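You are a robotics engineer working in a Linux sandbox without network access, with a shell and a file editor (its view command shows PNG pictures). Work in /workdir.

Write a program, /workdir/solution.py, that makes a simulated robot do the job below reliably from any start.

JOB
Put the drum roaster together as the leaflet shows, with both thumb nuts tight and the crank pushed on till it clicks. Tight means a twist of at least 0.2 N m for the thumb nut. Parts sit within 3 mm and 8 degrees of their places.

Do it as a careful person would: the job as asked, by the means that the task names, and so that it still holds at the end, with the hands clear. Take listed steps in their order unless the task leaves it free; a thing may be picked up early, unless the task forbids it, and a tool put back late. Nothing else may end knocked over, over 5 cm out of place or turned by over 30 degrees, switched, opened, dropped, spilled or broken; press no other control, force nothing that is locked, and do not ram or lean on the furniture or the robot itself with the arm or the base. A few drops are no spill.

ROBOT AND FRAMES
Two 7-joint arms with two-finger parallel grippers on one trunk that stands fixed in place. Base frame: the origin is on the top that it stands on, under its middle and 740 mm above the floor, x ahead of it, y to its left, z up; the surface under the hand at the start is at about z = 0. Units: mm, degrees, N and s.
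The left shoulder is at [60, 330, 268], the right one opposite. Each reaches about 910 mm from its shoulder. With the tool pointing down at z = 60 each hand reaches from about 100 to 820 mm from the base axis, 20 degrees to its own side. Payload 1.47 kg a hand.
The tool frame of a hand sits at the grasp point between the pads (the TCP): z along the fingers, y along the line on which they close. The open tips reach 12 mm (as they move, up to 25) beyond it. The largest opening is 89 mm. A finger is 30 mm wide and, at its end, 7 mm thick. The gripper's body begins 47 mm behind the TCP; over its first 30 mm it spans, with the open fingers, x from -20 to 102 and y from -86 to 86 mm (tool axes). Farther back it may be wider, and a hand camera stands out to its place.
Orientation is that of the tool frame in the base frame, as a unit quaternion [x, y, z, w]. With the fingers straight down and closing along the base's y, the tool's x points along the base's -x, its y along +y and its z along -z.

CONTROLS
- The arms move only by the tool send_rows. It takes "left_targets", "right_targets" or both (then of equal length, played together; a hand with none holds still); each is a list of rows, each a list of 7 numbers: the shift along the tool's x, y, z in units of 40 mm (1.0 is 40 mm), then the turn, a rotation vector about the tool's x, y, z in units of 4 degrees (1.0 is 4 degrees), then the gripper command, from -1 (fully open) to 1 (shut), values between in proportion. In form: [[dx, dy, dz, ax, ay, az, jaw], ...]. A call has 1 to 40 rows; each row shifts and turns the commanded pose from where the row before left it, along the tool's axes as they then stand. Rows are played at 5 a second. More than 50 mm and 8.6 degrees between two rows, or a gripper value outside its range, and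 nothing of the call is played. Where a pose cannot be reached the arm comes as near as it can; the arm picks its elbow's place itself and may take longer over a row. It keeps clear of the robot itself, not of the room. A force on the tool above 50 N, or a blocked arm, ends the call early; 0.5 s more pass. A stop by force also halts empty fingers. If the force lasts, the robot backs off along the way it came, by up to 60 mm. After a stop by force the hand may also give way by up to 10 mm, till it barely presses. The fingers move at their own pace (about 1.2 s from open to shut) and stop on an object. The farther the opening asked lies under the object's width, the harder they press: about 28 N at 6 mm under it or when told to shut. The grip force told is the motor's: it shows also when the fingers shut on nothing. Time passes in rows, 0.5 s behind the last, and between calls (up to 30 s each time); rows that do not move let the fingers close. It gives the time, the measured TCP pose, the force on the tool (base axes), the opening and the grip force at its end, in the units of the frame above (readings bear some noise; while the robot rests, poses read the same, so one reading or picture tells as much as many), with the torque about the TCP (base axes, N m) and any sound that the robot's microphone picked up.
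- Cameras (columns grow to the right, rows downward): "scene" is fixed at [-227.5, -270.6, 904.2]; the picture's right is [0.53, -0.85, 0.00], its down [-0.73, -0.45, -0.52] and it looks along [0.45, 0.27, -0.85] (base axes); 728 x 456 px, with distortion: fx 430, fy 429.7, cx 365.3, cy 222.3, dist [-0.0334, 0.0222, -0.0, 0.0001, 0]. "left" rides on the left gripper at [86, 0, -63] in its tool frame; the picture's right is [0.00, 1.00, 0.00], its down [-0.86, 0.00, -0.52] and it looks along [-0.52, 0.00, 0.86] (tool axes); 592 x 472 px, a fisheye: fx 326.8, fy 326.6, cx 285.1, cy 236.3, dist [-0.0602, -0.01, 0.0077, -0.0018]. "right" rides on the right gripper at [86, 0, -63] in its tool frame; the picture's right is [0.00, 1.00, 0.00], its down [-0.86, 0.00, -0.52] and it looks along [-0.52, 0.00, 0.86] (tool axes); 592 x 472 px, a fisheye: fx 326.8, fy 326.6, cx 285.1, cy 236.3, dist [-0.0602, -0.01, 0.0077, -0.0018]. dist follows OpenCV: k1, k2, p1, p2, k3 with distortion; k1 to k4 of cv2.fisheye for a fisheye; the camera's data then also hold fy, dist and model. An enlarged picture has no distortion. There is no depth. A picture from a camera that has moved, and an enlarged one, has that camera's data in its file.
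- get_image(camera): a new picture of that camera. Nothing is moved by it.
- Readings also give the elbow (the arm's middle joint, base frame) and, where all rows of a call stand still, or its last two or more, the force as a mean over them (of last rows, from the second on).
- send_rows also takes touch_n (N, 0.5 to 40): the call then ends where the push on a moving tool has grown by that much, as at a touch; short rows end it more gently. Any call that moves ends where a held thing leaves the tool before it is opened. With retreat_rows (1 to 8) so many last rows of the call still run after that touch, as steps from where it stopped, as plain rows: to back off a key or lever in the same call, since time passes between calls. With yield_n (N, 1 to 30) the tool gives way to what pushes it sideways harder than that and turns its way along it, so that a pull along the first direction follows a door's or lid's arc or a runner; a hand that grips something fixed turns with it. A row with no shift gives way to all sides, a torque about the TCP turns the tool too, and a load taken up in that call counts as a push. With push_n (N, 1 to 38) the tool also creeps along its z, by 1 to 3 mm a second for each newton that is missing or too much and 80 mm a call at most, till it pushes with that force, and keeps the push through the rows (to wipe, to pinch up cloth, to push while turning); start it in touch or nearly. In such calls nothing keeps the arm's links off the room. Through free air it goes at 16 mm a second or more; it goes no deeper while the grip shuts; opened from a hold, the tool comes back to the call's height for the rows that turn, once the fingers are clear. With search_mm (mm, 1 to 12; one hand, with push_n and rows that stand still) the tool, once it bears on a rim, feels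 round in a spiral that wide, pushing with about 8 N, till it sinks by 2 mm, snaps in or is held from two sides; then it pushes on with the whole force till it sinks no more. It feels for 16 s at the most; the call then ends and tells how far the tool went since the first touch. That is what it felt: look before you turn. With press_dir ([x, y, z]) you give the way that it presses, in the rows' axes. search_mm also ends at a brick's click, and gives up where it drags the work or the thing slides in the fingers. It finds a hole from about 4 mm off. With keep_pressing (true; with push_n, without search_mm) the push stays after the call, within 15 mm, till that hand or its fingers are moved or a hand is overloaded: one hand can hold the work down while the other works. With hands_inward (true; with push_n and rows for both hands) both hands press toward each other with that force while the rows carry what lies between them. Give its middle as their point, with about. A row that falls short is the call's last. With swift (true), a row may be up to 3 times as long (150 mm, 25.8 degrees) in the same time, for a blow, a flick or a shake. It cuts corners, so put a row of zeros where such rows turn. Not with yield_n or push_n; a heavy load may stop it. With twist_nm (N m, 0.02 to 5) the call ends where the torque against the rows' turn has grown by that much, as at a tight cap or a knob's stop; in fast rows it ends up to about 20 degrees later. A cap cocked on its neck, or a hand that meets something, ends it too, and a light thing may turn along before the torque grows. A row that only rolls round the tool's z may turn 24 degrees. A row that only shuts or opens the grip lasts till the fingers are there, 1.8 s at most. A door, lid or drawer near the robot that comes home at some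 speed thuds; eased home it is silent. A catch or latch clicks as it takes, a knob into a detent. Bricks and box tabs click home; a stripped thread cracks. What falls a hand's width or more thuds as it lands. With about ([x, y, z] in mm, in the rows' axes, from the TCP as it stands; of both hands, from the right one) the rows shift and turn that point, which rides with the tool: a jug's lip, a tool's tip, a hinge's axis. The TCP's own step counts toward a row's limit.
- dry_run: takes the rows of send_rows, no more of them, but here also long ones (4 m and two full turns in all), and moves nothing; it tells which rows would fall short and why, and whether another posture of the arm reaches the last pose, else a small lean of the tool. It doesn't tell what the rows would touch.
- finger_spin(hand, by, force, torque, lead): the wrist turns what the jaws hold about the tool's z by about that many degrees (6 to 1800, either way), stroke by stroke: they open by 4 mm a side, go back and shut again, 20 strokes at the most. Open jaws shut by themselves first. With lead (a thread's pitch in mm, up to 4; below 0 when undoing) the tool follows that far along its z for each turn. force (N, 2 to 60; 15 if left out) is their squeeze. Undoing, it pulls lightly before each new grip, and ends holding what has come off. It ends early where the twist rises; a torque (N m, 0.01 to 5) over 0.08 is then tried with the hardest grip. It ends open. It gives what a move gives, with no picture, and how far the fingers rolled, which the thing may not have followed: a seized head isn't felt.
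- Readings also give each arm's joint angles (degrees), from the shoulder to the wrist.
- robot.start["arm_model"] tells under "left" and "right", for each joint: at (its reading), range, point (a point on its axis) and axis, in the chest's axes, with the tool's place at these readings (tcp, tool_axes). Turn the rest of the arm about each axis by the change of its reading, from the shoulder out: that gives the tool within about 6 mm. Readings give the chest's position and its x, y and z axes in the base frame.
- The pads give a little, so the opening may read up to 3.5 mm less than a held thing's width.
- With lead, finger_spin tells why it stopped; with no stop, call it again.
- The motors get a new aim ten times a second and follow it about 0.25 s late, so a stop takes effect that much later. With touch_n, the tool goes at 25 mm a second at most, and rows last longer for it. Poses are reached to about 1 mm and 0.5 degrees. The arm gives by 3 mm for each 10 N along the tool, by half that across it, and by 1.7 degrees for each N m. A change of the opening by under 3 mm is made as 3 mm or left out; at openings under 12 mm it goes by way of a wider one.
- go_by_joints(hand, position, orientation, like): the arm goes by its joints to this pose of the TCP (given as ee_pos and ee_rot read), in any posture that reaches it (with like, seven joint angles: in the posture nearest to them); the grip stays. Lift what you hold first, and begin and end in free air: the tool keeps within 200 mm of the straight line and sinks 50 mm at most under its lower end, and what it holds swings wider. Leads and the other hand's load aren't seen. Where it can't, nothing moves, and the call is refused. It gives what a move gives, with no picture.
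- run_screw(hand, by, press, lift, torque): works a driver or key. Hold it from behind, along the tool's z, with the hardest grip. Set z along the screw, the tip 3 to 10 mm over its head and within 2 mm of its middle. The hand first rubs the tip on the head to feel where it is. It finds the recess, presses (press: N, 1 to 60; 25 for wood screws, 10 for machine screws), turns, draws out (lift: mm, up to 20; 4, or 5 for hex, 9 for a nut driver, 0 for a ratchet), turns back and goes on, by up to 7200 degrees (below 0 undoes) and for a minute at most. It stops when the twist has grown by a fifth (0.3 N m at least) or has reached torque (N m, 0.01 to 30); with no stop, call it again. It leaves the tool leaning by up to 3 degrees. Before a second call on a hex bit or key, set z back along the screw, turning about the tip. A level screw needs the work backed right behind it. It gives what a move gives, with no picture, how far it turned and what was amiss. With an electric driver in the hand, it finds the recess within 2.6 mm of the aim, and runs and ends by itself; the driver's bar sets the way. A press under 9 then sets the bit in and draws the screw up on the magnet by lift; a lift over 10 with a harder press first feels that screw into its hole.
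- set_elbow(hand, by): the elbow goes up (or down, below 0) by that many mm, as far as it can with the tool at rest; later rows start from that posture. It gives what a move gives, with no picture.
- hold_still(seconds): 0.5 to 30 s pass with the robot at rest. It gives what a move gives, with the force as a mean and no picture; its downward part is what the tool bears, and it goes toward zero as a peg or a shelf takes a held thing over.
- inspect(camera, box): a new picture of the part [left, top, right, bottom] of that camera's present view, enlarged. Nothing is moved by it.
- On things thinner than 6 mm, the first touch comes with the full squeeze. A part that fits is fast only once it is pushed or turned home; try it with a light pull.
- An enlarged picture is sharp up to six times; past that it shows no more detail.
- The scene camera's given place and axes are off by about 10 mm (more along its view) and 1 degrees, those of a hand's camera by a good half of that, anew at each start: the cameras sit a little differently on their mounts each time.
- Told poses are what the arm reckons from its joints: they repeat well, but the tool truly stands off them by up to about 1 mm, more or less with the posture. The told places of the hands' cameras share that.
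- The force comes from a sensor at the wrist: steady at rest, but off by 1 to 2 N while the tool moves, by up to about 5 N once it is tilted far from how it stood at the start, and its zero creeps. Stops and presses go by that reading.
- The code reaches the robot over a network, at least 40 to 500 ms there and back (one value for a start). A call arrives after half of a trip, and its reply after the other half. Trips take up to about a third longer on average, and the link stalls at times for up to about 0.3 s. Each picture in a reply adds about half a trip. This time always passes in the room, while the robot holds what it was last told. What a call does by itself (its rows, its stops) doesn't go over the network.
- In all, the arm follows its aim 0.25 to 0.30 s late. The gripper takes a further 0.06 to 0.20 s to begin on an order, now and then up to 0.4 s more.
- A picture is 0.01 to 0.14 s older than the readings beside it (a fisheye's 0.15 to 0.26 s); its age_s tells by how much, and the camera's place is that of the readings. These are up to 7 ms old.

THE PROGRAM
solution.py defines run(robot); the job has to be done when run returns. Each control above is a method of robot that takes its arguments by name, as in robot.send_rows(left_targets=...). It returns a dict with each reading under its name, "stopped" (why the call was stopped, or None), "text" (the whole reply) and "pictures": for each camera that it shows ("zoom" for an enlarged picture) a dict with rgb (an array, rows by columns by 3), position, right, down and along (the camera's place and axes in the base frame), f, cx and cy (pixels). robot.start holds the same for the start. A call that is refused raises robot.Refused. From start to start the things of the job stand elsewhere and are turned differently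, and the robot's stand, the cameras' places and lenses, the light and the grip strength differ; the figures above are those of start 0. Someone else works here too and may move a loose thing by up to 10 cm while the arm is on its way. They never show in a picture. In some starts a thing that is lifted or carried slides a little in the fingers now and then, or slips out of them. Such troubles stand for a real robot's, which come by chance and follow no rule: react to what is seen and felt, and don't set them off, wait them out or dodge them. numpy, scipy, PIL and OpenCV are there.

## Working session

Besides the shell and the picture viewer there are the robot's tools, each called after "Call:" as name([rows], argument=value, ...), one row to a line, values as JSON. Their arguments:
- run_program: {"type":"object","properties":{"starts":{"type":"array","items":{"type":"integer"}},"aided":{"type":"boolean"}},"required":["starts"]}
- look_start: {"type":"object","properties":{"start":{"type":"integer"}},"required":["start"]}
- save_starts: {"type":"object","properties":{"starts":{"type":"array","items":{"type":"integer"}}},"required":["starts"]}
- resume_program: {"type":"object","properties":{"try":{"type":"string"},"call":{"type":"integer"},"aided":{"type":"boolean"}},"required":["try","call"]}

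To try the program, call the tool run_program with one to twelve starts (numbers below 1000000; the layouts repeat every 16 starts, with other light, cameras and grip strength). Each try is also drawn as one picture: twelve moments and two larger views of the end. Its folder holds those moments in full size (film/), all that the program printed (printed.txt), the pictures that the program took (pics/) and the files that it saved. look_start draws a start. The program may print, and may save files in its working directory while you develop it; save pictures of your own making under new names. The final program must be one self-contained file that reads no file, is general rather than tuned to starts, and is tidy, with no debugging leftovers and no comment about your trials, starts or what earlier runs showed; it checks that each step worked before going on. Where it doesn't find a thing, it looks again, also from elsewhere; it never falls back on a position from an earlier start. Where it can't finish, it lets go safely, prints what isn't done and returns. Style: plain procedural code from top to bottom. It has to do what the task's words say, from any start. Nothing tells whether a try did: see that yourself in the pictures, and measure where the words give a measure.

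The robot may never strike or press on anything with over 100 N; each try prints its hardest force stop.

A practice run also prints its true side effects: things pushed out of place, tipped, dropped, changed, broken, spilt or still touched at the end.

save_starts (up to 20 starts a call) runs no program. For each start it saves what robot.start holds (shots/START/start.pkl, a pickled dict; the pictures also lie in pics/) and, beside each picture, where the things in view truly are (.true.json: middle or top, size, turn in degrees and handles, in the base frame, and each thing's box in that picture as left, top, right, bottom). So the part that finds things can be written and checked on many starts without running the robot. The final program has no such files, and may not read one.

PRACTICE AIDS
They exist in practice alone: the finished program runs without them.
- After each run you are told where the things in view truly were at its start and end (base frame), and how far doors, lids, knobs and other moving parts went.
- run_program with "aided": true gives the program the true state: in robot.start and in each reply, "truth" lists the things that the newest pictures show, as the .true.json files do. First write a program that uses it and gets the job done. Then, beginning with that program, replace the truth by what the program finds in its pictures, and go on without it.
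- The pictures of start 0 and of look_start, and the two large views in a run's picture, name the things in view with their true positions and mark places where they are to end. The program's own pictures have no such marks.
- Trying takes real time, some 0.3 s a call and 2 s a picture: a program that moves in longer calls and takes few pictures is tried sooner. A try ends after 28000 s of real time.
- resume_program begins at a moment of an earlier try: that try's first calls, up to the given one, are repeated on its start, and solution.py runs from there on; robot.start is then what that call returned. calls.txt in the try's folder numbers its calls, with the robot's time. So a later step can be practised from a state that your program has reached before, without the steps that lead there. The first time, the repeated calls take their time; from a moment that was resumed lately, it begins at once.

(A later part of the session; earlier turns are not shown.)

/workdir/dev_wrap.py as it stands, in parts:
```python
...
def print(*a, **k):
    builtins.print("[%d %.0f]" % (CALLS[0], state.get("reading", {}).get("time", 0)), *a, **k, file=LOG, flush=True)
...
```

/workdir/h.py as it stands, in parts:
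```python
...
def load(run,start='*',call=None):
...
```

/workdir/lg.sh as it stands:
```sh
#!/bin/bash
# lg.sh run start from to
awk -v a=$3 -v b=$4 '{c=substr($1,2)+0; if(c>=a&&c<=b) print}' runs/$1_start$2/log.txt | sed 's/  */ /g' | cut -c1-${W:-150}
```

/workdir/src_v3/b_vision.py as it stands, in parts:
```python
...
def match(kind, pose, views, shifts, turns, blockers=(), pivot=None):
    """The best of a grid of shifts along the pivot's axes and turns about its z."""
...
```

```bash
cd /workdir && W=210 ./lg.sh 033 65 280 352 | grep -v "^\[[0-9 ]*\] drum " | sed 's/stops so far.*N //; s/stops so far.*N$//'
```

```text
[280 626] . go_b l 0 [329.7, 599.2, 398.1] F [-0.2, -0.1, 0.2] T [0.04, -0.04, 0.0] w 7.9 [-43 -17 -2 106 0 91 0] [-45 -17 0 107 0 91 0]
[281 628] . send l 2 [328.9, 599.2, 398.0] F [-0.5, -0.1, 0.0] T [0.03, -0.08, 0.0] w 7.9 
[282 630] . send r 3 [328.9, -599.3, 397.4] F [0.8, 0.3, 0.2] T [-0.04, 0.12, 0.0] w 33.5 
[283 632] . go_b r 0 [432.9, -402.6, 141.0] F [0.5, 0.5, 0.3] T [-0.08, 0.07, -0.01] w 33.5 [-12 -10 1 143 0 47 -23] [-11 -10 0 143 0 47 -23]
[284 634] . send r 2 [432.9, -403.0, 141.3] F [0.4, 0.5, 0.4] T [-0.06, 0.06, 0.0] w 33.5 
[285 634] sight drum [ 0.09 0.16 -0.11 -0. 0.14 0.68] 0.62
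[286 638] . send r 11 {'touch_n': 6} [432.2, -402.2, 96.3] F [0.9, 0.2, 0.4] T [-0.02, 0.13, 0.0] w 33.5 
[287 638] sight drum [ 0.12 -0.12 -0.19 -0. 0.06 -0.05] 0.64
[288 641] . send r 7 {'touch_n': 6} [431.9, -402.1, 70.3] F [0.8, 0.3, 0.9] T [-0.05, 0.11, 0.0] w 33.5 
[289 643] . send r 5 [429.0, -402.5, 70.8] F [1.3, 0.0, 0.8] T [0.0, 0.14, 0.01] w 33.5 
[290 645] . send r 3 [428.9, -402.5, 70.7] F [0.8, -0.2, 0.8] T [0.0, 0.11, 0.01] w 22.0 
[291 647] TRUTH roasting drum [373.0, -415.0, 60.0] -77.0 90
[291 647] . send r 4 [429.0, -402.0, 78.9] F [0.6, 0.4, -3.6] T [0.01, -0.18, 0.0] w 22.0 
[292 650] held roasting drum [-57.9 0.5 18.8 90. ] [ 373. -416. 122.]
[292 650] . send r 7 [429.4, -402.6, 140.6] F [0.8, 0.7, -3.7] T [-0.03, -0.16, 0.0] w 22.0 
[293 650] grip drum [-0.4 0.1 -0.01 -0. 0.18 -0.08] 0.79
[294 652] . go_b r 0 [429.8, -402.4, 269.6] F [0.6, 0.5, -4.0] T [0.0, -0.18, 0.0] w 22.0 [-11 -19 0 129 0 70 -24] [-12 -19 0 129 0 70 -24]
[295 655] . go_b r 0 [329.8, -229.7, 340.2] F [1.0, 0.0, -3.6] T [0.01, -0.12, 0.0] w 22.0 [ 20 -37 0 131 0 86 20] [ 20 -37 0 131 0 86 20]
[296 658] HELD roasting drum [-20.6 -0.3 66.6 6. ] [ 346. -213. 203.]
[296 658] . go_b r 0 [344.5, -233.6, 269.6] F [0.8, 0.3, -3.8] T [-0.13, 0.12, 0.0] w 21.6 [ 19 -35 0 141 0 74 113] [ 19 -35 0 141 0 74 113]
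[297 659] HELD roasting drum [-16.8 0.1 66.5 2. ] [ 350. -210. 185.]
[297 659] . go_b r 0 [348.0, -228.6, 251.0] F [-2.4, 10.3, 23.5] T [0.39, 0.53, 0.01] w 21.2 [ 19 -35 0 144 1 69 113] [ 19 -34 0 147 0 68 113]
[298 660] . send r 2 [348.0, -228.6, 251.0] F [-1.9, 10.4, 22.9] T [0.42, 0.51, 0.02] w 21.2 
[299 662] . send r 4 [348.3, -227.8, 250.7] F [0.3, 1.4, -2.6] T [0.05, 0.23, 0.01] w 21.2 (the
[299 662] Trouble: the right hand did not get through: stopped in row 4 (right hand): the force on the tool passed its limit at 53 N (the readings are from after the stop); the commanded pose is now the measure
[299 662] SNAP
[300 664] TRUTH roasting drum [350.0, -209.0, 185.0] 175.0 2
[300 664] . send r 5 [348.2, -228.0, 250.8] F [0.4, 1.0, -2.5] T [-0.04, 0.18, 0.01] w 21.2 
[301 666] TRUTH roasting drum [350.0, -210.0, 203.0] 175.0 2
[301 666] . go_b r 0 [347.4, -228.5, 269.6] F [0.7, 0.1, -3.6] T [-0.1, 0.11, -0.01] w 21.2 [ 18 -35 1 142 1 73 113] [ 18 -35 0 141 1 73 113] 
[302 670] TRUTH roasting drum [376.0, -415.0, 206.0] -72.0 28
[302 670] . go_b r 0 [429.7, -403.3, 269.5] F [0.9, 0.3, -3.7] T [0.01, -0.11, 0.0] w 9.7 [-10 -19 -1 129 0 70 -24] [-11 -19 0 129 0 70 -24] 
[303 672] TRUTH roasting drum [367.0, -418.0, 91.0] -74.0 36
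[303 672] . go_b r 0 [430.7, -402.2, 145.6] F [2.7, 0.0, 0.1] T [0.0, 0.16, 0.01] w 11.2 [-10 -10 -1 143 -1 48 -24] [-11 -11 0 143 0 48 -24] 
[304 673] . send r 2 [429.8, -402.3, 145.1] F [1.9, 0.2, -0.2] T [0.0, 0.11, 0.0] w 11.2 
[305 673] grip drum [-12.72 -10.48 -0.39 0.08 0.38 -17.76] 0.2
[306 677] TRUTH roasting drum [356.0, -419.0, 80.0] -76.0 44
[306 677] . send r 15 {'touch_n': 6} [429.5, -402.6, 126.5] F [0.9, 0.5, -1.8] T [-0.04, 0.11, 0.0] w 10.8 stopped in row 6 (right hand): touch
[307 679] TRUTH roasting drum [360.0, -418.0, 79.0] -76.0 48
[307 679] . send r 3 [429.0, -402.6, 126.6] F [1.3, 0.6, 0.7] T [-0.04, 0.13, -0.01] w 15.1 
[308 682] TRUTH roasting drum [406.0, -411.0, 52.0] -81.0 90
[308 682] TRUTH drum rest [374.0, -417.0, 6.0] -81.0 0
[308 682] . send r 7 [429.7, -402.5, 196.4] F [0.6, 0.3, 0.5] T [-0.04, 0.09, -0.01] w 15.1 
[309 682] sight drum [ 6.31 -0.8 0.19 0.01 -0.06 -4.01] 0.25
[309 682] Trouble: the drum is not where it was.
[310 684] . send r 3 [429.6, -402.5, 196.2] F [0.6, 0.4, 0.4] T [-0.05, 0.09, 0.0] w 20.5 
[311 687] . go_b r 0 [374.9, -428.1, 266.2] F [0.5, -0.2, 0.6] T [0.06, 0.08, -0.03] w 20.5 [ -7 -36 1 146 -20 64 78] [ -6 -36 0 146 -21 65 78] 
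[312 689] . send r 2 [374.9, -428.3, 266.0] F [0.9, 0.3, 0.6] T [0.0, 0.13, -0.05] w 20.5 
[313 692] . send r 3 [374.9, -428.2, 265.9] F [0.9, 0.1, 0.7] T [0.02, 0.14, -0.05] w 88.9 
[315 697] . go_b r 0 [382.7, -410.5, 265.7] F [1.0, 0.3, 0.3] T [-0.05, 0.15, 0.02] w 88.9 [-24 -35 -1 145 20 64 -78] [-26 -35 0 145 21 64 -78] 
[316 698] . send r 2 [382.5, -410.6, 265.9] F [0.9, 0.3, 0.4] T [-0.06, 0.15, 0.02] w 88.9 
[318 707] . go_b r 0 [401.4, -400.8, 199.5] F [1.0, 0.1, 0.5] T [0.01, 0.15, -0.05] w 88.9 [ -3 -27 2 150 -23 52 85] [ -2 -27 0 150 -24 53 86] 
[319 708] . send r 2 [401.3, -400.9, 199.6] F [1.0, 0.2, 0.4] T [-0.02, 0.14, -0.06] w 88.9 
[321 713] . go_b r 0 [398.7, -421.8, 199.8] F [0.9, 0.6, 0.4] T [-0.09, 0.14, 0.01] w 88.9 [-23 -26 -2 150 23 52 -85] [-25 -26 0 150 24 53 -86] 
[322 715] . send r 2 [398.7, -421.7, 199.8] F [1.0, 0.5, 0.3] T [-0.08, 0.15, 0.02] w 88.9 
[323 715] examine drum [ 406. -412. 52.] [0. 0. 1.] 0 134
[323 715] SNAP
[323 715] PLAN drum right 22 15 False None
[324 723] . send r 3 [398.7, -421.7, 199.7] F [0.9, 0.5, 0.3] T [-0.08, 0.14, 0.02] w 33.8 
[325 725] . go_b r 0 [399.0, -421.5, 269.5] F [0.5, 0.4, 0.6] T [-0.07, 0.09, 0.01] w 33.8 [-24 -30 -2 141 20 64 -80] [-24 -30 -2 141 20 65 -81] 
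[326 727] . go_b r 0 [465.4, -401.2, 140.9] F [0.8, 0.3, 0.4] T [-0.04, 0.11, 0.0] w 33.8 [-11 -4 1 137 0 47 -20] [-10 -4 0 137 0 47 -19] 
[327 729] . send r 2 [465.2, -401.3, 141.4] F [0.7, 0.2, 0.4] T [-0.03, 0.1, 0.0] w 33.8 
[328 729] sight drum [ 0.17 -0.15 -0.1 -0. 0.1 -0.01] 0.64
[329 733] . send r 11 {'touch_n': 6} [466.2, -401.0, 96.4] F [0.8, 0.3, 0.6] T [-0.04, 0.11, 0.0] w 33.8 
[330 733] sight drum [-0.09 0.17 -0.16 -0. 0.06 -0.05] 0.62
[331 736] . send r 7 {'touch_n': 6} [465.7, -401.2, 70.1] F [0.4, 0.2, 0.7] T [-0.03, 0.05, 0.01] w 33.8 
[332 738] . send r 5 [462.2, -402.1, 71.1] F [2.8, 0.4, 1.7] T [-0.06, 0.17, 0.04] w 33.8 
[333 740] . send r 3 [461.3, -401.8, 70.6] F [0.1, 0.4, 0.6] T [-0.05, 0.14, 0.0] w 22.0 
[334 742] TRUTH roasting drum [405.0, -411.0, 59.0] -81.0 89
[334 742] . send r 4 [461.1, -401.6, 78.6] F [0.8, -0.1, -3.8] T [0.07, -0.15, 0.0] w 22.0 
[335 745] held roasting drum [-57.5 -0. 19.6 90. ] [ 405. -411. 122.]
[335 745] . send r 7 [461.9, -401.8, 141.2] F [0.5, 0.0, -3.7] T [0.05, -0.2, 0.0] w 22.0 
[336 745] grip drum [-1.08 0.24 -0.27 -0. -0.06 0.07] 0.79
[337 748] . go_b r 0 [462.6, -401.8, 270.0] F [0.9, 0.1, -3.8] T [0.03, -0.15, 0.0] w 22.0 [-10 -13 0 123 0 70 -19] [-11 -13 1 123 0 70 -19] 
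[338 752] HELD roasting drum [-19.4 0.7 67.1 5. ] [ 345. -215. 202.]
[338 752] . go_b r 0 [344.6, -234.2, 269.2] F [-0.6, 0.2, -2.8] T [-0.17, 0.45, 0.1] w 21.6 [ 19 -35 0 141 0 74 114] [ 19 -35 0 141 0 74 114] 
[339 753] . go_b r 0 [347.7, -228.0, 251.1] F [-3.8, 11.3, 23.4] T [0.42, 0.6, -0.04] w 21.6 [ 19 -34 0 144 1 70 113] [ 19 -34 0 147 0 68 114] 
[340 754] . send r 2 [347.8, -228.0, 251.1] F [-5.1, 12.7, 23.9] T [0.41, 0.58, -0.05] w 21.6 
[341 756] . send r 4 [347.9, -227.7, 250.9] F [0.4, 1.4, -1.8] T [-0.01, 0.23, 0.01] w 21.6 (th
[341 756] Trouble: the right hand did not get through: stopped in row 4 (right hand): the force on the tool passed its limit at 55 N (the readings are from after the stop); the commanded pose is now the measure
[341 756] SNAP
[342 758] . send r 5 [347.9, -228.0, 251.0] F [0.6, 1.3, -2.6] T [-0.02, 0.19, 0.01] w 21.6 
[343 760] . go_b r 0 [348.1, -228.3, 270.0] F [0.9, 0.3, -3.7] T [-0.12, 0.13, 0.0] w 21.6 [ 18 -35 0 141 2 73 113] [ 18 -35 0 141 2 73 113] 
[344 764] TRUTH roasting drum [448.0, -404.0, 201.0] -92.0 3
[344 764] . go_b r 0 [462.1, -401.9, 269.5] F [1.0, 0.3, -3.2] T [-0.04, 0.11, 0.0] w 21.6 [ -9 -13 -1 124 0 69 -19] [-10 -13 0 124 0 69 -19] 
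[345 766] TRUTH roasting drum [459.0, -405.0, 108.0] -93.0 0
[345 766] . go_b r 0 [474.6, -402.4, 175.4] F [0.5, 1.5, 43.8] T [0.1, 0.73, -0.03] w 21.6 [ -9 -6 -1 134 0 52 -19] [-10 -5 0 137 0 48 -19] 
[346 767] . send r 2 [474.4, -402.5, 175.4] F [0.5, 1.5, 43.7] T [0.1, 0.75, -0.02] w 21.6 
[347 767] grip drum [-13.17 -9.66 0.4 -0.18 0.3 -86.09] 0.34
[348 770] . send r 21 {'touch_n': 6} [475.8, -402.4, 175.4] F [0.4, 0.5, -1.3] T [0.01, 0.12, 0.0] w 21.6 stopped in row 2 (right hand): the force on the tool passed its lim
[349 772] . send r 3 [476.2, -402.4, 175.3] F [0.6, -0.3, 3.1] T [-0.07, 0.12, 0.0] w 26.3 
[350 774] . send r 7 [473.8, -402.2, 244.5] F [0.9, 0.1, 0.4] T [-0.01, 0.14, 0.0] w 25.9 
[351 774] TRUTH roasting drum [462.0, -406.0, 109.0] -93.0 0
[351 774] sight drum [-2.86 2.17 0.2 -0.04 0.05 9.84] 0.09
[351 774] Trouble: the drum is not where it was.
[352 777] . send r 3 [473.8, -402.2, 244.3] F [0.9, 0.2, 0.4] T [-0.02, 0.14, 0.0] w 31.3 
```

View /workdir/runs/033_start65/film.png

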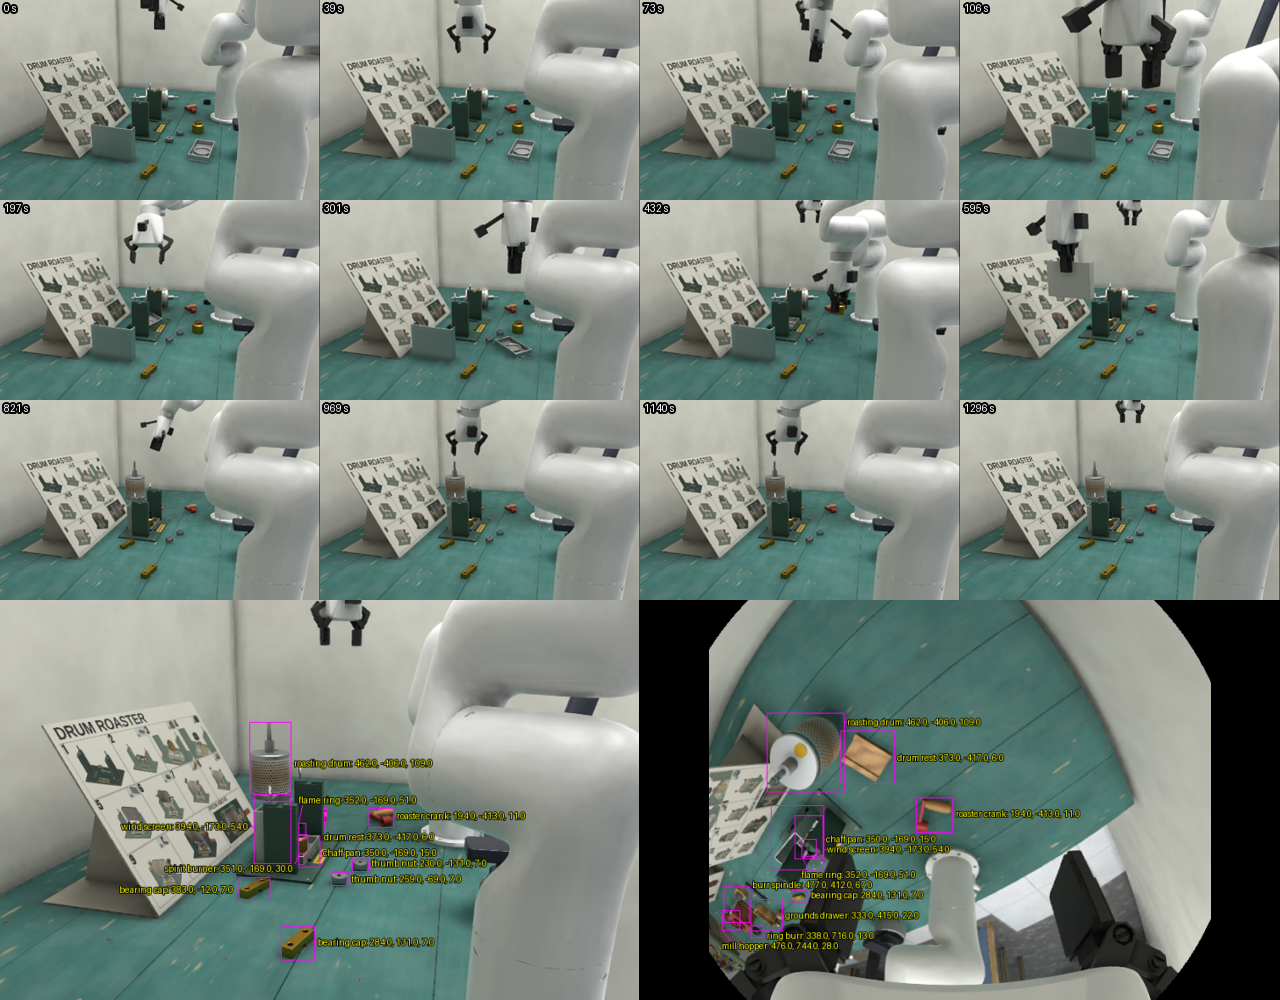

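```bash
cd /workdir && cat > t20.py <<'E'
import re,glob,pickle,os
for f in sorted(glob.glob('runs/0[23]*_start*/log.txt')):
    L=open(f).read().split('\n'); g=[]
    for l in L:
        m=re.match(r'\[(\d+) \d+\] +grip drum \[([^\]]*)\] ([\d.]+)',l)
        if m: g.append(round(float(m[2].split()[5]),1))
    if not g or not os.path.exists(f.replace('log.txt','pics.pkl')): continue
    try: d=pickle.load(open(f.replace('log.txt','pics.pkl'),'rb'))
    except Exception: continue
    gf=max(max(r['left_grip_force'],r['right_grip_force']) for r in (pickle.loads(s)['reading'] for s in d['snaps'].values()))
    slips=[re.findall(r'PLAN (\w+)','\n'.join(L[:i]))[-1:] for i,l in enumerate(L) if 'Trouble' in l and 'left the tool' in l]
    print(f[5:-8],'grip',gf,'rot',g[:3],'slips',' '.join(sum(slips,[])))
E
python t20.py
```

```text
020_start2 grip 27.5 rot [-0.1] slips 
020_start20 grip 28.2 rot [-0.5] slips 
020_start3 grip 28.0 rot [-0.1] slips 
020_start9 grip 28.0 rot [-0.2] slips 
022_start32 grip 28.2 rot [-0.3, -0.5, -0.1] slips 
022_start33 grip 27.7 rot [0.0, -0.2, -0.1] slips 
022_start34 grip 0.2 rot [0.1, -0.0, -0.1] slips 
022_start35 grip 0.2 rot [0.3, -0.2, -0.1] slips 
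022_start6 grip 1.8 rot [-0.4, -0.3, -0.0] slips 
023_start41 grip 27.8 rot [-0.2, -0.3, -0.1] slips 
023_start43 grip 27.6 rot [-0.4, -0.2, 0.1] slips 
023_start44 grip 17.3 rot [-0.4, -4.3, -0.1] slips 
024_start37 grip 27.9 rot [0.1, -0.1, 0.1] slips 
024_start39 grip 22.7 rot [0.2, -0.0, 0.1] slips 
024_start40 grip 28.3 rot [-0.1, -0.1, 0.1] slips 
024_start42 grip 28.8 rot [-0.0, -0.3, -0.0] slips 
024_start45 grip 27.8 rot [-0.2, 0.0, -0.1] slips 
025_start39 grip 18.6 rot [0.1, -3.1, -0.1] slips 
025_start43 grip 23.1 rot [-0.3, -0.2, -0.0] slips 
025_start44 grip 21.3 rot [-0.1, -0.2, -0.1] slips 
025_start47 grip 1.2 rot [-0.1, -0.1, 0.0] slips 
029_start46 grip 22.7 rot [-0.1, -0.3, -0.1] slips cap crank crank
030_start48 grip 0.1 rot [-0.1, -0.1, -0.1] slips 
030_start49 grip 22.7 rot [-0.2, -0.1, 0.0] slips burner ring ring
030_start50 grip 28.2 rot [-11.5, 0.0, -0.0] slips burner
030_start51 grip 0.2 rot [-0.3, -0.0, -0.0] slips 
030_start52 grip 28.5 rot [-0.4, -0.1, -0.0] slips 
031_start53 grip 22.1 rot [-0.4, -0.3, -0.2] slips 
031_start54 grip 0.2 rot [0.1, -0.2, -0.1] slips 
031_start55 grip 1.1 rot [0.1, -3.7, -0.1] slips pan burner burner
031_start56 grip 0.1 rot [-0.3, -0.1, -0.0] slips 
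031_start57 grip 24.9 rot [-0.4, -0.3, -0.0] slips 
032_start58 grip 0.2 rot [-0.3, -0.2, -0.0] slips 
032_start59 grip 1.5 rot [-0.1, -0.1, -0.0] slips cap cap
032_start60 grip 27.6 rot [-0.4, -0.2, -0.0] slips 
032_start61 grip 0.2 rot [0.0, -0.1, -0.0] slips 
032_start62 grip 0.2 rot [-0.4, -0.1, -0.1] slips 
033_start63 grip 0.2 rot [-0.5, -0.2, 0.1] slips 
033_start64 grip 16.6 rot [-0.2, -0.1, -0.1] slips pan pan crank
033_start65 grip 27.8 rot [-0.1, -17.8, 0.1] slips pan pan
033_start66 grip 1.3 rot [-0.1, 0.1, -0.0] slips pan
033_start67 grip 0.1 rot [-0.2, 0.0, -0.1] slips 
```

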